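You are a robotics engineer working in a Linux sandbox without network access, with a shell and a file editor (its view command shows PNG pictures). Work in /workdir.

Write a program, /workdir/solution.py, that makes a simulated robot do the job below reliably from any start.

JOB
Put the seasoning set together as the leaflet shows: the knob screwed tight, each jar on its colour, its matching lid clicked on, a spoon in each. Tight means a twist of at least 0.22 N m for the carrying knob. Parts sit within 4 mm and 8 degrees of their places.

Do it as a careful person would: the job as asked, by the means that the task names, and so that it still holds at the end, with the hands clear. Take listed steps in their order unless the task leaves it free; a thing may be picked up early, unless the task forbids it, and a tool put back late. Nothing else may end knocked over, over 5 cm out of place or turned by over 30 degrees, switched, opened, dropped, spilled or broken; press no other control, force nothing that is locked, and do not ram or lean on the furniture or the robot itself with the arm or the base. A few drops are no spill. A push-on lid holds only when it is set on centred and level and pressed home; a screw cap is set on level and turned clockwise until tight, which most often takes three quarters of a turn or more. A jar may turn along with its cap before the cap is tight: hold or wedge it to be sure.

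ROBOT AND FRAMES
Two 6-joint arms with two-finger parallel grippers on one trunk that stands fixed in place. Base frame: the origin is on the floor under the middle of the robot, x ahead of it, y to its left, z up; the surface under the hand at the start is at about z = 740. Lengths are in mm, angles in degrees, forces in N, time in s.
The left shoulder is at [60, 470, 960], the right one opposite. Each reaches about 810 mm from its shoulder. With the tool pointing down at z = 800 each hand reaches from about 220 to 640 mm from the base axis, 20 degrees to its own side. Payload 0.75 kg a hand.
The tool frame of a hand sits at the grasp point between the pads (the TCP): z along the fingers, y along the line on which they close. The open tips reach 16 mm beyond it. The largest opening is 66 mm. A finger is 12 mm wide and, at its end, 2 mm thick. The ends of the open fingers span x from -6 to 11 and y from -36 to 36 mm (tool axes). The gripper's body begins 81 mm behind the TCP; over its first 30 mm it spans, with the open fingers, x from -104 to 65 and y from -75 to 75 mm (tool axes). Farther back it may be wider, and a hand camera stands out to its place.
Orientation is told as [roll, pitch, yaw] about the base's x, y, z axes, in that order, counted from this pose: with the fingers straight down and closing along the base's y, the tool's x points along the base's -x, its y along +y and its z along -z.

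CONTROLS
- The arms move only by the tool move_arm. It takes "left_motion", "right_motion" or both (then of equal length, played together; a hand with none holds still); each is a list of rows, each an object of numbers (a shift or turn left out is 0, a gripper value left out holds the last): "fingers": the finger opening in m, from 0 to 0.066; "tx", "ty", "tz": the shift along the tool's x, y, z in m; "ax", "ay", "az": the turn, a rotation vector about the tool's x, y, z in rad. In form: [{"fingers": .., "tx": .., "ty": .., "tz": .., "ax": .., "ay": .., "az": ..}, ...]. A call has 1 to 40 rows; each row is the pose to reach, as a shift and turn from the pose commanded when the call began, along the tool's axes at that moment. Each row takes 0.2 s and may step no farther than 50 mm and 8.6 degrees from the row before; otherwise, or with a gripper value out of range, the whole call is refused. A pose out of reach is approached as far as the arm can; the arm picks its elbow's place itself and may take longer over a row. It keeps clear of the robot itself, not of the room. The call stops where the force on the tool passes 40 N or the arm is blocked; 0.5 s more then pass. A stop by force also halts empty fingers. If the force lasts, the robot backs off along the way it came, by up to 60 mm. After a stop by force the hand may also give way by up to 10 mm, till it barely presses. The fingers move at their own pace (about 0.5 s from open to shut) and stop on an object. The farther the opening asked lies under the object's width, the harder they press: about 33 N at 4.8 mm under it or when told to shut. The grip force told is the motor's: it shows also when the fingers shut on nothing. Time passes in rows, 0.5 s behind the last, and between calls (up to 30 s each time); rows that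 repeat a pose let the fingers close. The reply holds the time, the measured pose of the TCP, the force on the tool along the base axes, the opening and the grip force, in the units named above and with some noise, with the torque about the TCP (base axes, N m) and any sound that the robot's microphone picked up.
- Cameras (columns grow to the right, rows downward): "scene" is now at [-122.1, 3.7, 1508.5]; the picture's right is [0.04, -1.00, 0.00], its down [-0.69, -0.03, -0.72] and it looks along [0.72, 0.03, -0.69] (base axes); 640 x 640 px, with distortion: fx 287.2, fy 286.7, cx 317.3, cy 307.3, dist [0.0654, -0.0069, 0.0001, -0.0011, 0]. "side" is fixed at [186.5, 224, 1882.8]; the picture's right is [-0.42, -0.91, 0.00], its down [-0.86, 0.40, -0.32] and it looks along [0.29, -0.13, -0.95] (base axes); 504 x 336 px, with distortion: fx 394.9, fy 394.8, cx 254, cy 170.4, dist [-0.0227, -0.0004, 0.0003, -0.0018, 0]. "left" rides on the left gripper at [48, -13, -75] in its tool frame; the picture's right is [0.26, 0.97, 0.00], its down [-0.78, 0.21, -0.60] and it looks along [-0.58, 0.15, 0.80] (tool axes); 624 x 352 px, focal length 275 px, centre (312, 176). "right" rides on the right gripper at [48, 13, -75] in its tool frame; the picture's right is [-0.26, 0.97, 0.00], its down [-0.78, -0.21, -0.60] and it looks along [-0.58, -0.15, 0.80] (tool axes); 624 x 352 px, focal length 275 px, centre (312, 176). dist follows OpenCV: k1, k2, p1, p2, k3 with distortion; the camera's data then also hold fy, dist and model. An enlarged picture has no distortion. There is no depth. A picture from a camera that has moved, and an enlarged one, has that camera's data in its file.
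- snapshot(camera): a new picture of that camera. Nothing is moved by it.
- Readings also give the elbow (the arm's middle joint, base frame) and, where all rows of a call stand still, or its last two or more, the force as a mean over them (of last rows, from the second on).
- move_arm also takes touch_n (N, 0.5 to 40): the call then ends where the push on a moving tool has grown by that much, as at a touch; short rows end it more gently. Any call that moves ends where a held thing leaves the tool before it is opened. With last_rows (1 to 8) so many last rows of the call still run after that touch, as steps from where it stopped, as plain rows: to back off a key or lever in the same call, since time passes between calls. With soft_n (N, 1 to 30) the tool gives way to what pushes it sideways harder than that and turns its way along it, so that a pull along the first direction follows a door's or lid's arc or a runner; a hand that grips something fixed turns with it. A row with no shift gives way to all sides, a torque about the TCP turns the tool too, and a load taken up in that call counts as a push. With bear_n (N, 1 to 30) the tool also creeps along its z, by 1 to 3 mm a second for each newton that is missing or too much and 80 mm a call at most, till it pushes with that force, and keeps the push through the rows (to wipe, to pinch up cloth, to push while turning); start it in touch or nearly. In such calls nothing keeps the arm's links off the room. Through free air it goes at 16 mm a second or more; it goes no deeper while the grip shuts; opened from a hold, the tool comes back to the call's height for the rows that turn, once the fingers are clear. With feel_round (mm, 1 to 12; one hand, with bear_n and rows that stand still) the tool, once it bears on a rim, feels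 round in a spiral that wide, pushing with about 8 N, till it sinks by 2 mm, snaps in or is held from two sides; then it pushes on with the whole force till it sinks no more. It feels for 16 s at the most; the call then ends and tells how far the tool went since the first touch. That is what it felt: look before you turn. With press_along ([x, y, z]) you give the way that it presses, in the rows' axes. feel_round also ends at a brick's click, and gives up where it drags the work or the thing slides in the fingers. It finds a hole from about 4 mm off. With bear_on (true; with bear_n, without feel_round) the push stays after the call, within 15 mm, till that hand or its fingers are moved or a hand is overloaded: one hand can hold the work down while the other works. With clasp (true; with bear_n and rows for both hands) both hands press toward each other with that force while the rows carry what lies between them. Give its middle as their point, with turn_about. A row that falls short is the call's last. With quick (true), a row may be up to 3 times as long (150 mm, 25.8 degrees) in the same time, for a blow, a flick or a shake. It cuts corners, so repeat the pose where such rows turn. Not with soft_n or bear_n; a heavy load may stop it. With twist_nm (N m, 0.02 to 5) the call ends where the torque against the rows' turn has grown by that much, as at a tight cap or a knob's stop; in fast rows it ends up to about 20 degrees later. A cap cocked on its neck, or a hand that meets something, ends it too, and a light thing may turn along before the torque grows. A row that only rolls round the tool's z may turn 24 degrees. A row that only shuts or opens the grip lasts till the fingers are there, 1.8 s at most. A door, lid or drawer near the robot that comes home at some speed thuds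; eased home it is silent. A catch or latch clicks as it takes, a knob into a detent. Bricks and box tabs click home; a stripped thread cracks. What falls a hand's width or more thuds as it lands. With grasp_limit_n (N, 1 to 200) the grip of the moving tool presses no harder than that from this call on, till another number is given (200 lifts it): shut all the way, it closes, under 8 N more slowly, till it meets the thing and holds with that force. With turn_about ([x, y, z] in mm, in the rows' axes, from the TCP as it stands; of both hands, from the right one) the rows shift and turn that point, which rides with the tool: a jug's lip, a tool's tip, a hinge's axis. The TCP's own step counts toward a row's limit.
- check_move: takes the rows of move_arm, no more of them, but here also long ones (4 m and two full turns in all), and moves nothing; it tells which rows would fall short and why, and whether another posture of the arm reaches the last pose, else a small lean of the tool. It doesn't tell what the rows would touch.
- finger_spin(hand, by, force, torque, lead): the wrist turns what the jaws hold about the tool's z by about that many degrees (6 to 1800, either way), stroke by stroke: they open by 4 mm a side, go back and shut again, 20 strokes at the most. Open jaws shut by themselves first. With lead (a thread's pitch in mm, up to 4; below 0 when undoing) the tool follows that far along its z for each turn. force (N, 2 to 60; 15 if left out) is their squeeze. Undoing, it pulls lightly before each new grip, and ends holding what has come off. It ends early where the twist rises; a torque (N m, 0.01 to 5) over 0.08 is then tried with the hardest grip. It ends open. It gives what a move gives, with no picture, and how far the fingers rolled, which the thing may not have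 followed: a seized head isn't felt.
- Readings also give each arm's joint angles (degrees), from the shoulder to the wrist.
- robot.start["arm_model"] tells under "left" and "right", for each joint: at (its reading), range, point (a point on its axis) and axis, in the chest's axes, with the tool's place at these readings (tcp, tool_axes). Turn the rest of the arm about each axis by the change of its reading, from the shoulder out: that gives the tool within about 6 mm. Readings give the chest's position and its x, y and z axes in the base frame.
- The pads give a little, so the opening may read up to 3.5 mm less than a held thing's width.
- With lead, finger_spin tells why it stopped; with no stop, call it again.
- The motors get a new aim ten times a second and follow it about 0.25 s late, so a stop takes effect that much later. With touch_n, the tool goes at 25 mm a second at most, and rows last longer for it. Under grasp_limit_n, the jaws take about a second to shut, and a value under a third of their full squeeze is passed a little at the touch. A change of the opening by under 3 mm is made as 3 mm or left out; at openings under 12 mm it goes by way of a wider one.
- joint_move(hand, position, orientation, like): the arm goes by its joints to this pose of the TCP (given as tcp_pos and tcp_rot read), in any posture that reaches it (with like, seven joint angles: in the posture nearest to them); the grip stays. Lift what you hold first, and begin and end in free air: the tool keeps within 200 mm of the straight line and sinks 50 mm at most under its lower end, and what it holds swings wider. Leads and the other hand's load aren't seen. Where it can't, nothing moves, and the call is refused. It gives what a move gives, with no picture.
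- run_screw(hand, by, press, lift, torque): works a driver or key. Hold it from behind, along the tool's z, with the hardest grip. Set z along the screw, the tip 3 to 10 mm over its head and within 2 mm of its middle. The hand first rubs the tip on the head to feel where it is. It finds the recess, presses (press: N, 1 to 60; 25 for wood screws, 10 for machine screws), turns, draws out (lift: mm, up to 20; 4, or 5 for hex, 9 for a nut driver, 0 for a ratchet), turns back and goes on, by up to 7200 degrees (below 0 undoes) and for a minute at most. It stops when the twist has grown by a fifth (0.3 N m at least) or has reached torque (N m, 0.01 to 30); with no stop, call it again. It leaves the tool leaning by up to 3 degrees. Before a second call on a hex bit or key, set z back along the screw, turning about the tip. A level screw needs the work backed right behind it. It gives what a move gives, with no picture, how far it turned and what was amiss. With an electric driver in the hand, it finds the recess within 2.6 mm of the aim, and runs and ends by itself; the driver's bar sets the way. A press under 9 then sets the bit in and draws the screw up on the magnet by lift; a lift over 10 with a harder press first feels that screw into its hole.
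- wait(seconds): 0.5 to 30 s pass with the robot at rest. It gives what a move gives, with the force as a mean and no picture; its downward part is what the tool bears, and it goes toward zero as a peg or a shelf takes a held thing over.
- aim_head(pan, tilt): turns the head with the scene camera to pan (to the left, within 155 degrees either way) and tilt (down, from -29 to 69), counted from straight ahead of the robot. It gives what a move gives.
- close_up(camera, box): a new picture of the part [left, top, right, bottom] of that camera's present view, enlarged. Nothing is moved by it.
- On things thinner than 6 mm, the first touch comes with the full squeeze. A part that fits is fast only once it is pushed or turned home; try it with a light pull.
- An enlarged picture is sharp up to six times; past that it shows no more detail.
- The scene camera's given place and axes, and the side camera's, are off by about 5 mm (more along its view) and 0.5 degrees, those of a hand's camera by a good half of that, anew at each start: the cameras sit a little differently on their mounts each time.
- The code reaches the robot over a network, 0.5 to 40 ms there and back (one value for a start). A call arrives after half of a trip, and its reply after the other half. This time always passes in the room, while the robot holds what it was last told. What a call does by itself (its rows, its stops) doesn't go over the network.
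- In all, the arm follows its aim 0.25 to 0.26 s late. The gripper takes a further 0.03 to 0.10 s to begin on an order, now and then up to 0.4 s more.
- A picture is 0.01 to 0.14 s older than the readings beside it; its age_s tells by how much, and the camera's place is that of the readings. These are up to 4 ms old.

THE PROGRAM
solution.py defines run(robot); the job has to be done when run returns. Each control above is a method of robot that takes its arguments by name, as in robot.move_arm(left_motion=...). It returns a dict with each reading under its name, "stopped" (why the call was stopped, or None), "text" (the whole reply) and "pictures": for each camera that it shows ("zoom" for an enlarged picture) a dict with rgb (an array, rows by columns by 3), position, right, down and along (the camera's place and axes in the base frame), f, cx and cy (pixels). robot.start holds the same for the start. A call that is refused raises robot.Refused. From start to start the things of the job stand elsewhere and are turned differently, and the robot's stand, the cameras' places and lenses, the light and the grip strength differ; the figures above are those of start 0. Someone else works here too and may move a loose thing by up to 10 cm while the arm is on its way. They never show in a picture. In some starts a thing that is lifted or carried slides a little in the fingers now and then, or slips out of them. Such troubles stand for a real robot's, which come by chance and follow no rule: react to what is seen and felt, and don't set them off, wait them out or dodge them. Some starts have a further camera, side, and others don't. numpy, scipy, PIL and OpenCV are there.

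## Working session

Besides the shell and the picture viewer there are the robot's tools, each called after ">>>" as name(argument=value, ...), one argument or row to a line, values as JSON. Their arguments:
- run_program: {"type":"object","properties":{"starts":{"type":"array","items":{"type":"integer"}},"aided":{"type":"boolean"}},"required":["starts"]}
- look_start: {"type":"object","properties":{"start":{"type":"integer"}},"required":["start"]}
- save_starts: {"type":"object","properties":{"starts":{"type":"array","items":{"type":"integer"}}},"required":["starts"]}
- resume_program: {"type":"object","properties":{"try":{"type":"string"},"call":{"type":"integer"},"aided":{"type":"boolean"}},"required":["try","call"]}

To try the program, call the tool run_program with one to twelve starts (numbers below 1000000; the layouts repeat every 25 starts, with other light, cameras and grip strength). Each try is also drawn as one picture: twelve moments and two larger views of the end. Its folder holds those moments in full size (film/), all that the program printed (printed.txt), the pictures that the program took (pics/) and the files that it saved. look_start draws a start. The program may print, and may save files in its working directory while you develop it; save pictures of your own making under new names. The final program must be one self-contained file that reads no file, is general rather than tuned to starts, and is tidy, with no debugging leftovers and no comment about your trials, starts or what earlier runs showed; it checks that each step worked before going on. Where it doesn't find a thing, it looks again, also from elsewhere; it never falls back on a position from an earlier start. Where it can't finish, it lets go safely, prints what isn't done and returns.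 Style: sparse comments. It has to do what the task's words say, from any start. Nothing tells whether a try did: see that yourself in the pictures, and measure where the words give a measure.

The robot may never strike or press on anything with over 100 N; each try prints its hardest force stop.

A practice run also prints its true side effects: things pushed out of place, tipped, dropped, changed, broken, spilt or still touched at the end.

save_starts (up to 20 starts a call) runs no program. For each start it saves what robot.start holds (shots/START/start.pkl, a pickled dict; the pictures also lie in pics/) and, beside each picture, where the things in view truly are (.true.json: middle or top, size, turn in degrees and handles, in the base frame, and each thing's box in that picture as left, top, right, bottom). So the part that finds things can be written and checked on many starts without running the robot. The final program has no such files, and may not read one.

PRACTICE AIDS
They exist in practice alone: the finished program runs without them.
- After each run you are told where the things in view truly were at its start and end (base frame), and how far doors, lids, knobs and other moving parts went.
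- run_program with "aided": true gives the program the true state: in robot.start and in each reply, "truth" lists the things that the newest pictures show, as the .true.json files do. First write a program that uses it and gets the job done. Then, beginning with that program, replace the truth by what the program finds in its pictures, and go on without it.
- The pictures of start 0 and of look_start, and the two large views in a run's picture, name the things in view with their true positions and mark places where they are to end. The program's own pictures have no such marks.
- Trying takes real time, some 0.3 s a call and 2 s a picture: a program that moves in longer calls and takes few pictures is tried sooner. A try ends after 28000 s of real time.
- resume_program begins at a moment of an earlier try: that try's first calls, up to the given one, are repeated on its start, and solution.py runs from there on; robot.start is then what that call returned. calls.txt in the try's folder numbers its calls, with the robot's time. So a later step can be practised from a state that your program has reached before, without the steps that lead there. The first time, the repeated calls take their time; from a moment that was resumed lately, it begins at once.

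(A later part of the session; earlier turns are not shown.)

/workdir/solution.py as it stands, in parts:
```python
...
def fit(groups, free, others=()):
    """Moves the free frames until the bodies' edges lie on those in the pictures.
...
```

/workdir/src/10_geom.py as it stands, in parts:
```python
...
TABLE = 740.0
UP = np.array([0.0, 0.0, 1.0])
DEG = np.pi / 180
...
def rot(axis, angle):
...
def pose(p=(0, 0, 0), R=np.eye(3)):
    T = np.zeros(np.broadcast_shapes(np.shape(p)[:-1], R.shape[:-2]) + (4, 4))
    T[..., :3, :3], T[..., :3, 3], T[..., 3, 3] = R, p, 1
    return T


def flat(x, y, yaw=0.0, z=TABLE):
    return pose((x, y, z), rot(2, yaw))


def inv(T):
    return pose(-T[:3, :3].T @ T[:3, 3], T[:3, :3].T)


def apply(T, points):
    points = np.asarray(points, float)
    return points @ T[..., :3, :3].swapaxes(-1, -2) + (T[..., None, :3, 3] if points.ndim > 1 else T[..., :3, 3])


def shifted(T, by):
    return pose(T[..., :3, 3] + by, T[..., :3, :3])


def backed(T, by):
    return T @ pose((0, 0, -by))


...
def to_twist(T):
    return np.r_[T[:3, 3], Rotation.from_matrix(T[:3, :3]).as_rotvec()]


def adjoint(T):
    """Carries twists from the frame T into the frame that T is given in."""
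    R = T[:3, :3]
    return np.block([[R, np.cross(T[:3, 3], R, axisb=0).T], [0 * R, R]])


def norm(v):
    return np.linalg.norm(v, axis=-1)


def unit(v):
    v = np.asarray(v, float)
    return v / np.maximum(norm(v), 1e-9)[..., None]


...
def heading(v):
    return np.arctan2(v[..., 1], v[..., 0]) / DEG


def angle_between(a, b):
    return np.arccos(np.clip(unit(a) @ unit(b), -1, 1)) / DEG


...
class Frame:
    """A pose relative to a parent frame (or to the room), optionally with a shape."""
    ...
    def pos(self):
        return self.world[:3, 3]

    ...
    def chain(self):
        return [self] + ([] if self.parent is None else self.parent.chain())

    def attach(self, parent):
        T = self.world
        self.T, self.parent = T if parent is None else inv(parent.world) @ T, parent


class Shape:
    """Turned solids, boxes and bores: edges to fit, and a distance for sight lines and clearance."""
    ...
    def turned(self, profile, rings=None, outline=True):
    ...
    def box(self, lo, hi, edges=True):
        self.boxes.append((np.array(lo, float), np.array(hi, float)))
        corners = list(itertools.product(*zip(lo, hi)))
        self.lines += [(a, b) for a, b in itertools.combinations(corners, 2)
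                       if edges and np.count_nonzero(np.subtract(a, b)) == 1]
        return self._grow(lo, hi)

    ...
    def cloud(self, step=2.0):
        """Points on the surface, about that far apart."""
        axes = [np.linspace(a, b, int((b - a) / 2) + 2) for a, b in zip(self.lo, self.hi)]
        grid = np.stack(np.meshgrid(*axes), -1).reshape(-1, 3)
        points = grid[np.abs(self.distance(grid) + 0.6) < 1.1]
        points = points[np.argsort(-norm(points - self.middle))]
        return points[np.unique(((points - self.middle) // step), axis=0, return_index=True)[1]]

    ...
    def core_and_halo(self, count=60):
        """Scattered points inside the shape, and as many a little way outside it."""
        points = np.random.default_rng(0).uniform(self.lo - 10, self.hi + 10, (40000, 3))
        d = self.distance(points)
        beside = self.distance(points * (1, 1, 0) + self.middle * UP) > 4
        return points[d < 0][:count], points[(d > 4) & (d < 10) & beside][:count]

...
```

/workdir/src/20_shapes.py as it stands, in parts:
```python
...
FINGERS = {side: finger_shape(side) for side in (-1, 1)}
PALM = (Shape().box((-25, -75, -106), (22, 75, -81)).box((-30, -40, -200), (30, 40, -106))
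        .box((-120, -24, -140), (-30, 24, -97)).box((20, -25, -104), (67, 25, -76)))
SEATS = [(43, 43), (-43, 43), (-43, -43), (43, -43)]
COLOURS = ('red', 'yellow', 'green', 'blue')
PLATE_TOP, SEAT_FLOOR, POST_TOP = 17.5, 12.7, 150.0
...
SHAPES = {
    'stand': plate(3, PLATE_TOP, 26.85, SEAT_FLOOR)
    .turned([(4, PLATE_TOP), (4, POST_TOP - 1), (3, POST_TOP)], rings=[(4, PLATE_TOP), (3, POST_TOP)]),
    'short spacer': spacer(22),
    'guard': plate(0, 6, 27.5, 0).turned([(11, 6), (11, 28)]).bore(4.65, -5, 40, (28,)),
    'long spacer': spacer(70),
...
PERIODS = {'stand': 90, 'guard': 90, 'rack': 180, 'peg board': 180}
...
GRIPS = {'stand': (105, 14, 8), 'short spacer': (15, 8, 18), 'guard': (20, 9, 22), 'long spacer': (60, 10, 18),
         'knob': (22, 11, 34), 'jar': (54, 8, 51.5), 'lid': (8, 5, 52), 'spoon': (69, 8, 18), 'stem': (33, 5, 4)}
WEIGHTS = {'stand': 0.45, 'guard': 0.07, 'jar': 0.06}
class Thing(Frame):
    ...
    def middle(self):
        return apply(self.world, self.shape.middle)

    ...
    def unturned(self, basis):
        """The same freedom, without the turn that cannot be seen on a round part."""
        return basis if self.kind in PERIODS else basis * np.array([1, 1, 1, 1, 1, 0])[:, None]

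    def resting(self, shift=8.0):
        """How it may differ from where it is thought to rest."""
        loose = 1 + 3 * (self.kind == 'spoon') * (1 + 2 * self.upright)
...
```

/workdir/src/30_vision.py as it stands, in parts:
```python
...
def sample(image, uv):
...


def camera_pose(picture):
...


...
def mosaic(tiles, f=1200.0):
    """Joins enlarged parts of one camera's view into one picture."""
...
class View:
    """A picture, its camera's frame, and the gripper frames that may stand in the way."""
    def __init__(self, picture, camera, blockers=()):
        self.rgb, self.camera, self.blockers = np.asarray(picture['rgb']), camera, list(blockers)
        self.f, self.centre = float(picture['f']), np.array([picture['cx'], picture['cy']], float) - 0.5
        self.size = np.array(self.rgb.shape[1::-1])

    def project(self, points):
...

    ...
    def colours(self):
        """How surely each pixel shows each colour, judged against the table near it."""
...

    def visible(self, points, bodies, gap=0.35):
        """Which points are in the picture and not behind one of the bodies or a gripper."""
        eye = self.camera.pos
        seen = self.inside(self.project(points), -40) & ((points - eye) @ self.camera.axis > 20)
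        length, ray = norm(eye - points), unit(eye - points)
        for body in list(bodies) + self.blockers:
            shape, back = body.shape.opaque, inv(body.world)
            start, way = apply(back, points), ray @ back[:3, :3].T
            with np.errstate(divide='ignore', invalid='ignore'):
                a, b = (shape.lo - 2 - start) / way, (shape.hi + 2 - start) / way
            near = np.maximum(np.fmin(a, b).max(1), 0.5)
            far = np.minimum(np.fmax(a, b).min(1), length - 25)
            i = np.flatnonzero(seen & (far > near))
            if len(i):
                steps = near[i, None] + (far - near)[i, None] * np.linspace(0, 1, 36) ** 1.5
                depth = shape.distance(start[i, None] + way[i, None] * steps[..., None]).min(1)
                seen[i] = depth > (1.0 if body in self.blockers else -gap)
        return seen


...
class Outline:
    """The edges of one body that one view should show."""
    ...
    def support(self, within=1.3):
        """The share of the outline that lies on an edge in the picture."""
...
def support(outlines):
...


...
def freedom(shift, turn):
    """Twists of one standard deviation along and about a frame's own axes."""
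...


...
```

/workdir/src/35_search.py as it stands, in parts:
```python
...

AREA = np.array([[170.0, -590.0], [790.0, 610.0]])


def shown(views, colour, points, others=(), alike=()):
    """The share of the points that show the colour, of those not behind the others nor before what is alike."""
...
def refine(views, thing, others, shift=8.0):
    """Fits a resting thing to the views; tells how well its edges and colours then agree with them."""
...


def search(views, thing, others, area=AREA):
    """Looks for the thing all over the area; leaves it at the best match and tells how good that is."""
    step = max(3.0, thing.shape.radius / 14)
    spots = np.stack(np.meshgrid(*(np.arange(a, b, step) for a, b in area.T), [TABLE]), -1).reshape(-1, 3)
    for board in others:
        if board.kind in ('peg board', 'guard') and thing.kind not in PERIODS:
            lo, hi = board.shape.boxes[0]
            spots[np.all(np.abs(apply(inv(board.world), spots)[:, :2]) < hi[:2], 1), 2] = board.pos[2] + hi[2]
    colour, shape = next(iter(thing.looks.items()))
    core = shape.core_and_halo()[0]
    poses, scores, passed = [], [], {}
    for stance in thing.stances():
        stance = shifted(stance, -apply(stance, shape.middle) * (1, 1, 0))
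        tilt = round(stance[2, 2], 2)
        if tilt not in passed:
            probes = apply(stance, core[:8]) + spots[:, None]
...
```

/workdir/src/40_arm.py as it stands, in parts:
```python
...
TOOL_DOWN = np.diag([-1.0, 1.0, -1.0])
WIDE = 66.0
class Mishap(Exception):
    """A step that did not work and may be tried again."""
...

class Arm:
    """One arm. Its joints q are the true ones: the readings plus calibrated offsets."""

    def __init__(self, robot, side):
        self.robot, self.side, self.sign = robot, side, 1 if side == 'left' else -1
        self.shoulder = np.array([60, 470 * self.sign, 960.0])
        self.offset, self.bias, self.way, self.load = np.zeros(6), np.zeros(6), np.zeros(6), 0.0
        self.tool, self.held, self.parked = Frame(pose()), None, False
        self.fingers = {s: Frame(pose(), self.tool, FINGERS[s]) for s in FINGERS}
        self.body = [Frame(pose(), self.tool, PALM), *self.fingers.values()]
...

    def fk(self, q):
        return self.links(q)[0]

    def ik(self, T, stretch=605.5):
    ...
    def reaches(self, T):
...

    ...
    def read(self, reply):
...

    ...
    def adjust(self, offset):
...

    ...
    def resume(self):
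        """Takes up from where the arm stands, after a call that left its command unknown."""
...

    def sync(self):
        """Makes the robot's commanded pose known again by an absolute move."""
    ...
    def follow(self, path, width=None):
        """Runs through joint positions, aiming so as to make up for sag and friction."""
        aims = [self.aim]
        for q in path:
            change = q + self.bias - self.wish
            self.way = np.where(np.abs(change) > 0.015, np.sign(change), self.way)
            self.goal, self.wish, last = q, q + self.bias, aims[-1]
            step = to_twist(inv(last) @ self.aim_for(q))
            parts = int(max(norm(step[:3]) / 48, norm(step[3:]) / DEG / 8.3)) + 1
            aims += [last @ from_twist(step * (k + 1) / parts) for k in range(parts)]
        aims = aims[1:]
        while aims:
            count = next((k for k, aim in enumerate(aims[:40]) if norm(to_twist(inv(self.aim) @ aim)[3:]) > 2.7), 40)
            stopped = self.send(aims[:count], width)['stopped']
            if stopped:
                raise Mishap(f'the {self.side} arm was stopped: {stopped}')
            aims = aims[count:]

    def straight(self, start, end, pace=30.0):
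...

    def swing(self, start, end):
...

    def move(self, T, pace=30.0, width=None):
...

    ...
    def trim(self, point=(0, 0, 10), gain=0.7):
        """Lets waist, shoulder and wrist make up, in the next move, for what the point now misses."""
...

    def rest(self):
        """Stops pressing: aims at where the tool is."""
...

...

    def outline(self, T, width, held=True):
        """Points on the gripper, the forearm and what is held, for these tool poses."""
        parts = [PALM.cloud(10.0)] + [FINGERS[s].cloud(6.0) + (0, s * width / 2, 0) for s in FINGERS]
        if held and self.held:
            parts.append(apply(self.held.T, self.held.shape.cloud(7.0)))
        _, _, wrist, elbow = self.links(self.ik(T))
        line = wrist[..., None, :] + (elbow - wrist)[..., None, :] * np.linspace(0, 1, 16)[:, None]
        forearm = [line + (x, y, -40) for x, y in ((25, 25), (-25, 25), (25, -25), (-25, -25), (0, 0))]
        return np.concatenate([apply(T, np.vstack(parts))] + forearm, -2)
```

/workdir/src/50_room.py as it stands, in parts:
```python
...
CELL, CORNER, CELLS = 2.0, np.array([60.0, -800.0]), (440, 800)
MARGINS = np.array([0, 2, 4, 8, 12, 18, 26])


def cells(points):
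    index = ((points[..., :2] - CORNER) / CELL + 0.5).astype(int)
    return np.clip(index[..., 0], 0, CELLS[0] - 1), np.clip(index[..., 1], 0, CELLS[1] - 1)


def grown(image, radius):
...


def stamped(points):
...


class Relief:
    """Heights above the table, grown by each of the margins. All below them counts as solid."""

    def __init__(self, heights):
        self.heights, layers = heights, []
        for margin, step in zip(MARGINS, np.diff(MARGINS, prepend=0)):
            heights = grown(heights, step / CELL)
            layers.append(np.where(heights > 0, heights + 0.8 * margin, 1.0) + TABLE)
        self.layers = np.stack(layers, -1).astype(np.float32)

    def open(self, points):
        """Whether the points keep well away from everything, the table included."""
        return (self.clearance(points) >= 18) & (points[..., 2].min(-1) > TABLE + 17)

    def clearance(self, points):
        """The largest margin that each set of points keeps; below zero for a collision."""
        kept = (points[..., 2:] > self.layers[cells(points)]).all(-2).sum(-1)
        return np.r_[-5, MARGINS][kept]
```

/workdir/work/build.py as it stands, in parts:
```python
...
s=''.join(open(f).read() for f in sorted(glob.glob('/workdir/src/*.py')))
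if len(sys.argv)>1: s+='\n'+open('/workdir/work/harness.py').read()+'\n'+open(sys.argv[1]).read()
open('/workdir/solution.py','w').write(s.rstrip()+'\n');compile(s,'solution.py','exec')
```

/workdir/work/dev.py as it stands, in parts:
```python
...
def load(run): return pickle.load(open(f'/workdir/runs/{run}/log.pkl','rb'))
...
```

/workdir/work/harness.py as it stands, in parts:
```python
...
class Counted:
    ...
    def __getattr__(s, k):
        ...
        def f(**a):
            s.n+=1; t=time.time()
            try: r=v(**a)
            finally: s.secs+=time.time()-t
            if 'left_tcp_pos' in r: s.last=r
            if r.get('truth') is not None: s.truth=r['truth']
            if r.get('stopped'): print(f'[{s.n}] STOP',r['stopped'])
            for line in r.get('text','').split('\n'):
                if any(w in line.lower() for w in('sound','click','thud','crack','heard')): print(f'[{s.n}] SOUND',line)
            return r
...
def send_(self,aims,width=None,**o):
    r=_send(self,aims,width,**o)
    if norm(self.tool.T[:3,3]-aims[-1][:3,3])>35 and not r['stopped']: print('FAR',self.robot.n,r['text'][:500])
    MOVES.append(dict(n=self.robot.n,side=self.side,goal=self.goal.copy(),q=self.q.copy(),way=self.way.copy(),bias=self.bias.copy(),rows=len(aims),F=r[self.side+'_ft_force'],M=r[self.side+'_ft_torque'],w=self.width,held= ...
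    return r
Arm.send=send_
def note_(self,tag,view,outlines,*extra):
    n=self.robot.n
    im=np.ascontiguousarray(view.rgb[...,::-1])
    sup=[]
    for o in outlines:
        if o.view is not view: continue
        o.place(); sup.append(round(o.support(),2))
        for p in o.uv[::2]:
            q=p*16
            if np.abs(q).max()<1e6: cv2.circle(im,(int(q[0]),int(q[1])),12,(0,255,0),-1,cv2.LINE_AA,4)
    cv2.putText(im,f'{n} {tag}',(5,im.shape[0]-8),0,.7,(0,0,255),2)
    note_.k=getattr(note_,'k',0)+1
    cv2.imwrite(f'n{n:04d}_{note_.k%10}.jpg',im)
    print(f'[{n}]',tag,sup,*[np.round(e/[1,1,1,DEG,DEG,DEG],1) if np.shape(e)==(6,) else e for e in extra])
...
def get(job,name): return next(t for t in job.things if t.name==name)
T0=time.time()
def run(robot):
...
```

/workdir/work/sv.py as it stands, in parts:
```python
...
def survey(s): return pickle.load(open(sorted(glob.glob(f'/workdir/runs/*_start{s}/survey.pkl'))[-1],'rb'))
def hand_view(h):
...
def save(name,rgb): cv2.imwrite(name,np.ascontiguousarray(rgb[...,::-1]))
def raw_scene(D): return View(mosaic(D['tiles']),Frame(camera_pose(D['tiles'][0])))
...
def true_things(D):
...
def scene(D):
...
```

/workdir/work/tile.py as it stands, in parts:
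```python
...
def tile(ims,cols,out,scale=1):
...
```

```bash
cd /workdir; cat > work/det2.py <<'EOF'
exec(open('/workdir/work/sv.py').read())
for s in map(int,sys.argv[1:]):
    D=survey(s);v=raw_scene(D);T=true_things(D);H=[hand_view(h) for h in D['hand']]
    st=Thing('stand');search([v],st,[]);e0=(st.pos-D['stand'][:3,3])[:2]
    st.T=D['stand'];H0=v.camera.T.copy()
    def errs():
        E=[]
        for t in T:
            if t.kind in('lid','guard','long spacer','knob'):
                o=Thing(t.kind,t.T.copy(),t.colour);refine([v],o,[],14);E.append((o.pos-t.pos)[:2])
        E=np.array(E);return f'mean {E.mean(0).round(1)} maxdev {norm(E-E.mean(0)).max():.1f}'
    for r in(22,0): fit([(v,[st],r)],{v.camera:freedom((5,5,7),.5)})
    a=errs()
    F=[st]
    for t in [Thing(k) for k in('rack','guard','peg board')]+[Thing('lid',None,c) for c in COLOURS]:
        if search([v],t,F)>.43: F.append(t)
    t0=time.time()
    fit([(x,F,0) for x in [v]+H[:12]],{v.camera:freedom((5,5,7),.5),**{t:t.resting(5) for t in F[1:]},**{x.camera.parent:freedom(1,.25) for x in H[:12]}})
    print(s,e0.round(),a,'|',errs(),f'{time.time()-t0:.0f}s')
    O=[t for t in T if t.kind!='spoon']+F[1:2]+F[3:4];out=[]
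    for x in H[-4:]:
        O2=list(O);r=[]
        for k in range(4):
            t=Thing('spoon');sc=search([x],t,O2)
            o=min([o for o in T if o.kind=='spoon'],key=lambda o:norm(o.middle-t.middle));r.append(f'{sc*100:.0f}:{norm(o.middle-t.middle):.0f}/{angle_between(o.axis,t.axis):.0f}')
            if sc<.43: break
            O2.append(t)
        out.append(' '.join(r))
    print('    ',' | '.join(out),flush=True)
EOF
export OMP_NUM_THREADS=1; python3 work/det2.py 0 2 3 6  > /tmp/o1 2>&1 & python3 work/det2.py 9 10 11 12 14 > /tmp/o2 2>&1; wait; cat /tmp/o1 /tmp/o2
```

```text
0 [ -2. -13.] mean [-0.7  1.3] maxdev 0.6 | mean [-0.9  1.2] maxdev 0.5 2s
     71:1/3 64:2/0 4:43/107 | 59:1/1 54:2/2 54:1/2 37:82/103 | 70:3/1 43:2/5 | 48:318/100 31:473/108
2 [ 3. -5.] mean [ 3.5 -1. ] maxdev 1.5 | mean [ 3.6 -0.8] maxdev 1.1 2s
     70:6/2 23:158/116 | 19:161/58 | 71:6/2 58:6/2 32:137/94 | 62:4/3 16:398/101
3 [11.  3.] mean [-1.7 -9.2] maxdev 5.8 | mean [-1.7 -9.1] maxdev 5.9 2s
     65:12/4 0:19/102 | 68:10/3 2:12/4 | 67:9/1 39:6/2 | 72:8/3 23:331/59
6 [7. 0.] mean [-4.8  0.2] maxdev 0.7 | mean [-4.8  0. ] maxdev 0.5 2s
     72:6/0 43:7/2 29:257/103 | 70:4/0 8:33/100 | 71:5/1 65:5/3 40:127/122 | 62:9/1 31:754/116
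9 [-6. -7.] mean [-0.4  5.5] maxdev 3.6 | mean [-0.   5.5] maxdev 3.5 2s
     50:1/7 26:240/24 | 31:44/120 | 70:6/3 70:6/2 44:11/8 33:119/140 | 69:4/3 14:43/101
10 [-1.  2.] mean [7.  4.7] maxdev 1.7 | mean [7.  4.6] maxdev 1.8 2s
     68:5/3 37:34/52 | 65:3/1 20:126/101 | 35:172/25 | 73:5/0 63:6/1 55:5/3 54:3/2
11 [ 3. -0.] mean [-4.7  1.3] maxdev 2.2 | mean [-4.6  1.4] maxdev 2.1 2s
     24:536/120 | 36:12/12 | 64:13/2 53:17/1 14:57/115 | 65:8/1 21:460/101
12 [-1.  4.] mean [6.2 1.7] maxdev 2.2 | mean [6.1 1.7] maxdev 2.2 2s
     61:7/0 29:215/38 | 73:6/0 2:55/102 | 37:199/40 | 62:5/1 53:4/5 36:199/158
14 [ 2. -0.] mean [-2.5  2.5] maxdev 1.6 | mean [-2.6  2.5] maxdev 1.6 2s
     74:2/3 71:3/2 55:2/2 4:5/11 | 68:4/1 66:4/0 36:202/99 | 64:4/1 37:188/68 | 69:0/2 28:12/20
```

```bash
cd /workdir; python3 - <<'EOF'
s=open('src/30_vision.py').read()
s=s.replace("def visible(self, points, bodies, gap=0.35):","def visible(self, points, bodies, gap=0.35, glass=True):")
s=s.replace("shape, back = body.shape.opaque, inv(body.world)","shape, back = body.shape.opaque if glass else body.shape, inv(body.world)")
s=s.replace("(shape.lo - 2 - start) / way, (shape.hi + 2 - start) / way","(shape.lo - 6 - start) / way, (shape.hi + 6 - start) / way")
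open('src/30_vision.py','w').write(s)

s=open('src/40_arm.py').read()
s=s.replace("""            if stopped:
                raise Mishap(f'the {self.side} arm was stopped: {stopped}')
            aims = aims[count:]
""","""            if stopped or norm(self.tool.pos - self.aim[:3, 3]) > 28:
                self.resume()
                raise Mishap(f'the {self.side} arm did not get through: {stopped or "it fell short"}')
            aims = aims[count:]
""")
s=s.replace("""    def outline(self, T, width, held=True):
        \"\"\"Points on the gripper, the forearm and what is held, for these tool poses.\"\"\"
        parts = [PALM.cloud(10.0)] + [FINGERS[s].cloud(6.0) + (0, s * width / 2, 0) for s in FINGERS]
""","""    def view_from(self, T, picture=None):
        \"\"\"A view that stays where it is, with the tool at T; blank if no picture is given.\"\"\"
        tool = Frame(T.copy())
        picture = picture or {'rgb': np.zeros((352, 624, 3)), 'f': 275, 'cx': 312, 'cy': 176}
        return View(picture, Frame(self.camera.T, tool), [Frame(f.T, tool, f.shape) for f in self.fingers.values()])

    def still(self):
        picture = self.view().picture
        return self.view_from(self.tool.T, picture)

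    def outline(self, T, width, held=True):
        \"\"\"Points on the gripper, the forearm and what is held, for these tool poses.\"\"\"
        parts = [gripper_points(width)]
""")
s=s.replace("""class Arm:
""","""def gripper_points(width):
    return np.vstack([PALM.cloud(10.0)] + [FINGERS[s].cloud(6.0) + (0, s * width / 2, 0) for s in FINGERS])


class Arm:
""")
s=s.replace("""    def fk(self, q):""","""    def radial(self, points):
        return norm((points - self.shoulder)[..., :2])

    def fk(self, q):""")
open('src/40_arm.py','w').write(s)
s=open('src/30_vision.py').read()
s=s.replace("self.rgb, self.camera, self.blockers = np.asarray(picture['rgb']), camera, list(blockers)","self.picture, self.rgb, self.camera, self.blockers = picture, np.asarray(picture['rgb']), camera, list(blockers)")
open('src/30_vision.py','w').write(s)

s=open('src/35_search.py').read()
s=s.replace("AREA = np.array([[170.0, -590.0], [790.0, 610.0]])\n","AREA = np.array([[170.0, -590.0], [790.0, 610.0]])\nFOUND = 0.44\n")
s=s.replace("if board.kind in ('peg board', 'guard') and thing.kind not in PERIODS:","if board.kind in ('peg board', 'stand', 'guard') and thing.kind not in PERIODS:")
s=s.replace("            lo, hi = board.shape.boxes[0]\n","            hi = board.shape.boxes[0][1]\n")
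open('src/35_search.py','w').write(s)

s=open('src/50_room.py').read()
s=s.replace("MARGINS = np.array([0, 2, 4, 8, 12, 18, 26])\n","""MARGINS = np.array([0, 2, 4, 8, 12, 18, 26])
GRID = np.dstack([CORNER + CELL * np.indices(CELLS).transpose(1, 2, 0), np.full(CELLS, TABLE)])
TRUNK = Frame(pose(), None, Shape().box((-200, -600, 700), (140, 600, 912)))
SURROUNDINGS = (200 * ((GRID[..., 0] > 820) | (np.abs(GRID[..., 1]) > 720)) + 175 * (GRID[..., 0] < 144)).astype(np.float32)
""")
s=s.replace('''class Relief:''','''def carve(views, things):
    """The table's extent, and the greatest heights that unknown things on it can have."""
    points = GRID[::2, ::2]
    bare, votes = np.zeros(points.shape[:2], np.uint8), np.zeros(points.shape[:2])
    for view in views:
        uv = view.project(points)
        table = sample(view.colours['table'], uv) > 0.5
        odd = (sample(view.colours['clear'], uv) > 0.9) & ~table
        odd[odd] = view.visible(points[odd], things, -5.0, glass=False)
        bare, votes = bare | table, votes + odd - table
    bare, odd = (cv2.morphologyEx(np.uint8(m), cv2.MORPH_OPEN, np.ones((n, n))) for m, n in ((bare, 9), (votes > 0, 5)))
    _, labels, stats, _ = cv2.connectedComponentsWithStats(bare)
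    large = np.isin(labels, np.flatnonzero(stats[1:, cv2.CC_STAT_AREA] > 0.15 * stats[1:, cv2.CC_STAT_AREA].max()) + 1)
    surface = cv2.fillConvexPoly(np.zeros_like(bare), cv2.convexHull(np.argwhere(large)[:, ::-1].astype(np.int32)), 1)
    odd = (odd & cv2.erode(surface, np.ones((7, 7)))) > 0
    levels = np.arange(10, 251, 10)
    columns = points[odd][:, None] + levels[:, None] * UP
    empty = np.any([sample(view.colours['table'], view.project(columns)) > 0.8 for view in views], 0)
    heights = np.zeros(odd.shape, np.float32)
    heights[odd] = np.where(empty.any(1), levels[empty.argmax(1)], levels[-1])
    heights = cv2.morphologyEx(heights, cv2.MORPH_CLOSE, np.ones((5, 5)))
    return np.kron(surface, np.ones((2, 2), np.uint8)), np.maximum(np.kron(heights, np.ones((2, 2), np.float32)), SURROUNDINGS)


class Relief:''')
open('src/50_room.py','w').write(s)

s=open('src/20_shapes.py').read()
s=s.replace("'spoon': (69, 8, 18), 'stem': (33, 5, 4)}","'spoon': (69, 8, 17.6), 'stem': (31, 5, 4.2)}")
open('src/20_shapes.py','w').write(s)
EOF
cat > src/60_eyes.py <<'EOF'
# ---------------------------------------------------------------- getting about and keeping track of things

TURNS = np.arange(0, 360, 7.5)


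def strain(q, load=0.0):
    """How awkward a posture is. With the elbow nearly straight, friction reads as a large force."""
    return (q[..., 5] / 130) ** 2 + (q[..., 3] / 70) ** 2 + (np.maximum(58 + 50 * load - q[..., 2], 0) / 14) ** 2


class Eyes:
    """Knows where the things and the obstacles are, and moves the hands between them."""

    def __init__(self, robot):
        self.robot = robot
        self.arms = self.left, self.right = Arm(robot, 'left'), Arm(robot, 'right')
        self.left.other, self.right.other = self.right, self.left
        self.things, self.missing, self.head = [], [], None
        self.surface, self.clutter = np.zeros(CELLS, np.uint8), SURROUNDINGS

    def note(self, *a):
        pass

    def others(self, thing):
        return [t for t in self.things if t is not thing]

    def holder(self, thing):
        return next((arm for arm in self.arms if arm.tool in thing.chain()), None)

    def heights(self, without=()):
        clouds = [apply(t.world, t.shape.cloud()) for t in self.things if not self.holder(t) and t not in without]
        return np.maximum(self.clutter, stamped(np.vstack(clouds + [np.zeros((1, 3))])))

    def relief(self, without=(), arm=None):
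        heights = self.heights(without)
        if arm is not None and not arm.parked:
            heights = np.maximum(heights, grown(stamped(arm.outline(arm.tool.T, arm.width)), 8))
        return Relief(heights)

    def travel(self, arm, T, width=None):
        """Goes to a pose over everything in the way, no higher than needed."""
        relief, start = self.relief(arm=arm.other), arm.fk(arm.goal)
        for level in np.arange(min(start[2, 3], T[2, 3]), 1100, 15).tolist() + [1100]:
            a, b = (shifted(P, UP * max(level - P[2, 3], 0)) for P in (start, T))
            between = arm.fk(np.linspace(arm.ik(a, 601), arm.ik(b, 601), 2 * len(arm.swing(a, b))))
            if relief.open(arm.outline(between, max(arm.width, width or 0))).all():
                break
        arm.bias = np.zeros(6)
        rise, fall = (arm.straight(p, r) if abs(p[2, 3] - r[2, 3]) > 1 else [] for p, r in ((start, a), (b, T)))
        if not arm.synced or width not in (None, arm.width) and rise:
            arm.follow(rise)
            rise = []
        if not arm.synced:
            arm.sync()
        arm.follow(rise + arm.swing(a, b) + fall, width)
        if norm(arm.miss()) > 11 + 20 * arm.load:
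            arm.resume()
            raise Mishap(f'the {arm.side} arm did not arrive')

    def park(self, *arms):
        for arm in arms:
            if not arm.parked:
                self.travel(arm, pose((300, 560 * arm.sign, 1040), TOOL_DOWN), None if arm.held else WIDE)
                arm.parked = True

    def viewpoints(self, arm, point, distance, tilts, spins=(0,)):
        """Poses from which the hand camera sees the point clear of the fingers, and their costs."""
        spot = apply(arm.camera.T, distance * unit((0, -0.33, 1)))
        grid = np.array(list(itertools.product(TURNS[::2], tilts, spins)), float)
        R = rot(2, grid[:, 0]) @ rot(1, 180 - grid[:, 1]) @ rot(2, grid[:, 2])
        poses = pose(point - R @ spot, R)
        poses = poses[arm.reaches(poses)]
        poses = poses[self.relief(arm=arm.other).open(arm.outline(poses, WIDE))]
        return poses, strain(arm.ik(poses))

    def overview(self):
        """The whole work area, joined from enlarged pictures of the head camera."""
        self.park(*self.arms)
        if self.head is None:
            self.robot.aim_head(pan=0, tilt=45)
            picture = self.robot.snapshot(camera='scene')['pictures']['scene']
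            self.head = Frame(camera_pose(picture))
            view = View(picture, self.head)
            uv = view.project(list(itertools.product((185, 810), (-590, 620), (TABLE, TABLE + 110))))
            lo, hi, side = np.maximum(uv.min(0), 0), np.minimum(uv.max(0), view.size), round(view.f / 2)
            columns, rows = (np.linspace(a, b - side, int(np.ceil((b - a - 8) / (side - 8)))) for a, b in zip(lo, hi))
            self.tiles = [[int(x), int(y), int(x) + side, int(y) + side] for x in columns for y in rows]
        tiles = [self.robot.close_up(camera='scene', box=box)['pictures']['zoom'] for box in self.tiles]
        return View(mosaic(tiles), self.head, [TRUNK])

    def lose(self, thing):
        thing.attach(None)
        self.things.remove(thing)
        self.missing.append(thing)

    def take_stock(self, view, needed=FOUND):
        """Searches the view for all that is missing."""
        absent = set()
        for thing in list(self.missing):
            last = thing.T
            if thing.name not in absent and search([view], thing, self.things) > needed:
                self.missing.remove(thing)
                self.things.append(thing)
                self.note('found ' + thing.name, view, [Outline(view, thing, self.things)], thing.middle.round())
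            else:
                thing.T = last
                absent.add(thing.name)

    def survey(self):
        """Checks from the head that the loose things are where they were, and searches for those that are not."""
        view = self.overview()
        for thing in [t for t in self.things if t.parent is None]:
            points, last = apply(thing.T, thing.shape.cloud(6.0)), thing.T
            if view.visible(points, self.others(thing)).mean() > 0.75:
                if refine([view], thing, self.others(thing)) < FOUND - 0.05:
                    thing.T = last
                    if thing.kind not in ('stand', 'rack', 'peg board'):
                        self.lose(thing)
        self.take_stock(view)
        return view

    def hunt(self, things, overview):
        """Searches with the hand cameras until one of the things turns up, first where the head cannot see."""
        near = (grown(self.surface, 15) > 0) & (grown(self.heights(), 0) < 30)
        spots = GRID[::10, ::10][near[::10, ::10]] + 12 * UP
        spots = spots[np.all((spots[:, :2] > AREA[0]) & (spots[:, :2] < AREA[1]), 1)]
        worth = np.where(overview.visible(spots, self.things, -8.0), 0.01, 1.0)
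        for thing in things:
            worth += 0.3 * (norm(spots - thing.middle) < 110)
        close = norm(spots[:, None] - spots) < 90
        for _ in range(14):
            if any(thing in self.things for thing in things):
                return
            i = np.argmax((close @ worth) * (worth > 0.3 * worth.max()))
            arm = min(self.arms, key=lambda a: a.radial(spots[i]))
            self.park(arm.other)
            poses, cost = self.viewpoints(arm, spots[i], 260, (0, 15, 30, 45), (-60, 0, 60))
            poses, cost = poses[np.argsort(cost)[:70]], np.sort(cost)[:70]
            seen = [arm.view_from(T).visible(spots[close[i]], self.things, -4.0) for T in poses]
            if seen:
                best = np.argmax(np.dot(seen, worth[close[i]]) / (1 + 0.05 * cost))
                self.travel(arm, poses[best], WIDE)
                self.take_stock(arm.still(), FOUND + 0.05)
                worth[np.flatnonzero(close[i])[seen[best]]] *= 0.01
            worth[close[i]] *= 0.5

    def locate(self, *things):
        """One of these things, searched for if need be."""
        if not any(thing in self.things for thing in things):
            self.hunt(things, self.survey())
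        found = [thing for thing in things if thing in self.things]
        if not found:
            raise Mishap(f'the {things[0].name} is nowhere to be seen')
        return found

    def calibrate_camera(self, arm):
        """Finds where the camera sits on the hand from the look of the open fingers."""
        picture = self.robot.close_up(camera=arm.side, box=[170, 50, 454, 210])['pictures']['zoom']
        results = []
        for depth in (0, -3.5, 3.5, -7, 7):
            arm.camera.T = arm.mount @ pose((0, 0, depth))
            outlines, _ = fit([(View(picture, arm.camera), list(arm.fingers.values()), 6)],
                              {arm.camera: freedom((2.5, 2.5, 3.5), 0.2)})
            results.append((support(outlines), arm.camera.T))
        arm.camera.T = max(results, key=lambda r: r[0])[1]

    def solve_offsets(self, sightings, overview):
        """Finds the joints' offsets from where the tools were seen to be, and shifts the scene to suit."""
        centre = flat(500, 0)
        prior = np.r_[np.tile((1, 1, 1, 3, 3, 3), 2), 10, 10, 1]

        def shift(x):
            return centre @ flat(*x[12:], 0) @ inv(centre)

        def misfit(x):
            rows = [x / prior]
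            for arm, reading, view, whiten in sightings:
                tool = arm.fk(reading + (x[:6] if arm is self.left else x[6:12]))
                rows.append(whiten @ to_twist(inv(shift(x) @ view.camera.parent.T) @ tool))
            return np.concatenate(rows)

        x = least_squares(misfit, np.zeros(15), loss='soft_l1', f_scale=2).x
        self.misfit = x, misfit(x)
        for frame in self.things + [overview.camera] + [s[2].camera.parent for s in sightings]:
            frame.T = shift(x) @ frame.T
        self.left.adjust(x[:6])
        self.right.adjust(x[6:12])

    def calibrate_arms(self, stand, overview):
        """Looks at the things from several postures to learn the joints' offsets; returns the views."""
        sightings = []
        for arm in self.arms:
            self.park(arm.other)
            marks = sorted((t for t in self.things if t.kind in ('lid', 'guard', 'rack')), key=lambda t: arm.radial(t.pos))
            poses, first = [], []
            for mark in [stand] + marks[:3 if arm is self.right else 2]:
                found, cost = self.viewpoints(arm, mark.pos + 25 * UP, 270, (0, 15, 30, 45), (-70, 0, 70))
                poses += list(found[np.argsort(cost)][np.sort(cost) < 3])
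                first = first or len(poses)
            q, chosen = arm.ik(np.array(poses)) * (2, 1.5, 1.5, 1, 1, 0.7), [0]
            while len(chosen) < 7:
                chosen.append(np.argmax(norm(q[:first if len(chosen) < 4 else None, None] - q[chosen]).min(1)))
            for k, i in enumerate(chosen[:2] + sorted(chosen[2:], key=lambda i: q[i, 5] * np.sign(-q[chosen[1], 5]))):
                self.travel(arm, poses[i], WIDE)
                view = arm.still()
                tool, bodies = view.camera.parent, [stand] if k < 2 else self.things
                for radius in (50 if k < 2 else 20, 0):
                    outlines, spread = fit([(view, bodies, radius)], {tool: freedom(8, 3)}, self.things)
                self.note('calibrate', view, outlines)
                if support(outlines) > 0.5:
                    whiten = np.linalg.inv(np.linalg.cholesky(2 * spread[tool] + freedom(0.8, 0.2) ** 2))
                    sightings.append((arm, arm.q - arm.offset, view, whiten))
                    self.solve_offsets(sightings, overview)
        views = [s[2] for s in sightings]
        fit([(view, self.things, 0) for view in views + [overview]],
            {self.head: freedom(4, 0.4), **{t: t.resting(3) for t in self.things}, **{v.camera.parent: freedom(2, 0.5) for v in views}})
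        self.solve_offsets(sightings, overview)
        return views


EOF
cat > src/70_hands.py <<'EOF'
# ---------------------------------------------------------------- picking and placing

TILTS = (0, 10, 20, 28, 36, 44, 50, -10, -20, -30, -42)
STEM_TILTS = (71, 86, 101, 116, 131, -71, -86, -101, -116, -131)
Goal = collections.namedtuple('Goal', 'poses costs hovers')
Plan = collections.namedtuple('Plan', 'cost arm grip grasp')


def grasps(grip, tilts):
    """Tool poses in a part's frame, by tilt from its axis and by turn about it."""
    height, depth, _ = GRIPS[grip]
    R = rot(2, TURNS) @ rot(1, 180 - np.asarray(tilts, float)[:, None])
    return pose(UP * height - R @ (0 if grip == 'knob' else 3, 0, 16 - depth), R)


def opening(grip, spare=24):
    return min(GRIPS[grip][2] + spare * (0.55 if grip == 'stem' else 1), WIDE)


def crowding(clearance):
    return np.interp(clearance, (-5, 0, 2, 4, 8, 12, 18, 26), (np.inf, 40, 12, 5, 2, 0.8, 0.3, 0))


def corners(thing):
    return apply(thing.world, list(itertools.product(*zip(thing.shape.lo, thing.shape.hi))))


class Hands(Eyes):
    """What the two arms do with single things."""

    reserved = np.zeros(CELLS, bool)

    def rate(self, arm, poses, width, relief, via=(), load=0.0):
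        """The cost of each pose: infinite if it, or one on the way to it, is out of reach or blocked."""
        cost = np.full(poses.shape[:-2], np.inf)
        able = np.all([arm.reaches(T) for T in (poses, *via)], 0)
        if able.any():
            cost[able] = crowding(relief.clearance(arm.outline(poses[able], width, False)))
            cost[able] += strain(arm.ik(poses[able]), load)
        return cost

    def rate_take(self, arm, thing, grip, G, relief):
        T = thing.world @ G
        cost = self.rate(arm, T, opening(grip), relief, [backed(T, 70), shifted(T, 30 * UP)], WEIGHTS.get(grip, 0))
        return cost + (np.arccos(np.clip(-T[..., 2, 2], -1, 1)) / DEG / 30) ** 2 + (T[..., 2, 1] / 0.25) ** 2

    def rate_put(self, arm, goal, grip, G, relief):
        G = G[..., None, :, :]
        return goal.costs + self.rate(arm, goal.poses @ G, opening(grip, 14), relief, [goal.hovers @ G], WEIGHTS.get(grip, 0))

    def plan(self, thing, goal, arms, grips):
        """The best arm and grasp for bringing a thing to the goal, if there is any."""
        relief, best = self.relief([thing]), None
        for arm, (grip, tilts) in itertools.product(arms, grips.items()):
            G = grasps(grip, tilts)
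            cost = self.rate_take(arm, thing, grip, G, relief)
            keep = np.isfinite(cost) & (cost.argsort(1).argsort(1) < max(2, 500 // len(goal.poses) if goal else 1))
            G, cost = G[keep], cost[keep]
            if len(G) and goal:
                cost += self.rate_put(arm, goal, grip, G, relief).min(1)
            if len(G) and cost.min() < (best.cost if best else np.inf):
                best = Plan(cost.min(), arm, grip, G[np.argmin(cost)])
        return best

    def choose(self, arm, goal):
        """Which of the goal's poses suits the thing as it is held."""
        cost = self.rate_put(arm, goal, arm.hold, inv(arm.held.T), self.relief())
        if not np.isfinite(cost.min()):
            raise Mishap(f'there is no room to put the {arm.held.name} down')
        return np.argmin(cost)

    def room(self, without):
        """For each cell, the distance to the nearest obstacle or to the table's edge."""
        free = (self.heights(without) == 0) & ~self.reserved & (grown(1 - self.surface, 4) == 0)
        return cv2.distanceTransform(np.uint8(free), cv2.DIST_L2, 5) * CELL

    def free_places(self, thing, arm, user):
        """Places on the table where one arm can put the thing so that the user can take it well."""
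        spots = GRID[::4, ::4].reshape(-1, 3)
        spare = self.room([thing])[cells(spots)] - (40 if thing.kind == 'spoon' else thing.shape.hi[0])
        cost = np.interp(spare, (8, 15, 25, 45), (np.inf, 6, 2.5, 0)) + 0.002 * norm(spots - thing.pos)
        cost += (np.maximum(user.radial(spots) - 490, 0) / 60) ** 2 + (np.maximum(300 - spots[:, 0], 0) / 40) ** 2
        cost += (np.maximum(arm.radial(spots) - 600, 0) / 50) ** 2 + (np.maximum(300 - user.radial(spots), 0) / 30) ** 2
        cost[(arm.radial(spots) > 700) | (norm(spots - thing.pos) < 30 * (thing.parent is None))] = np.inf
        stances = np.array(thing.stances()[1::2]) if thing.kind == 'spoon' else flat(0, 0, TURNS[::2], 0)
        poses, costs = [], []
        for _ in range(6):
            i = np.argmin(cost)
            poses += list(shifted(stances, spots[i]))
            costs += [cost[i]] * len(stances)
            cost[norm(spots - spots[i]) < 45] = np.inf
        return Goal(np.array(poses), np.array(costs), shifted(np.array(poses), 25 * UP))

    def sight(self, arm, thing, shift):
        """Measures a thing on the table, and its neighbours, from where the hand is."""
        view, last = arm.view(), thing.T
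        outlines, _ = fit([(view, [thing], 2 * shift)], {thing: thing.resting(shift)}, self.things)
        self.note('sight ' + thing.name, view, outlines, (thing.T - last)[:3, 3].round(1))
        if support(outlines) < 0.42:
            thing.T = last
            self.lose(thing)
            raise Mishap(f'the {thing.name} is not where it was')
        for other in self.others(thing) if shift > 5 else ():
            last = other.T
            if other.parent is None and norm(other.middle - thing.middle) < 70 + other.shape.radius:
                if refine([view], other, self.others(other), 5) < FOUND + 0.1:
                    other.T = last

    def play(self, arm, amount):
        """How the held thing may have moved between the fingers."""
        thing = arm.held
        basis = freedom((amount, 0.25, amount), (0.3, amount, 0.3 + amount / 4))
        return thing.unturned(adjoint(inv(thing.T) @ pose((3, 0, 10))) @ basis)

    def holds(self, arm):
        return abs(arm.width - GRIPS[arm.hold][2] + 1.2) < (2.4 if arm.hold == 'stem' else 3.5)

    def check_hold(self, arm):
        """Makes sure that the thing is still in the fingers, and sees whether it has slid."""
        thing, before = arm.held, arm.held.T.copy()
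        if not self.holds(arm):
            raise Mishap(f'the {thing.name} is not in the hand')
        view = arm.view()
        outlines, _ = fit([(view, [thing], 9)], {thing: self.play(arm, 4)}, self.things)
        slid = to_twist(inv(before) @ thing.T)
        self.note('hold ' + thing.name, view, outlines, slid)
        if norm(slid[:3]) < 3 and norm(slid[3:]) < 3 * DEG:
            thing.T = before
            fit([(view, [thing], 0)], {thing: self.play(arm, 0.8)}, self.things)

    def close_on(self, arm, thing, grip, G):
        """Goes the last stretch to the grasp and shuts the fingers."""
        arm.trim()
        T = thing.world @ G
        arm.move(T, 12)
        miss = (inv(arm.tool.T) @ T)[:3, 3]
        arm.grip(0)
        arm.hold = grip
        self.note('gripped', None, None, thing.name, arm.width, miss.round(1))
        if not self.holds(arm):
            arm.grip(opening(grip))
            arm.move(backed(T, 30), 15)
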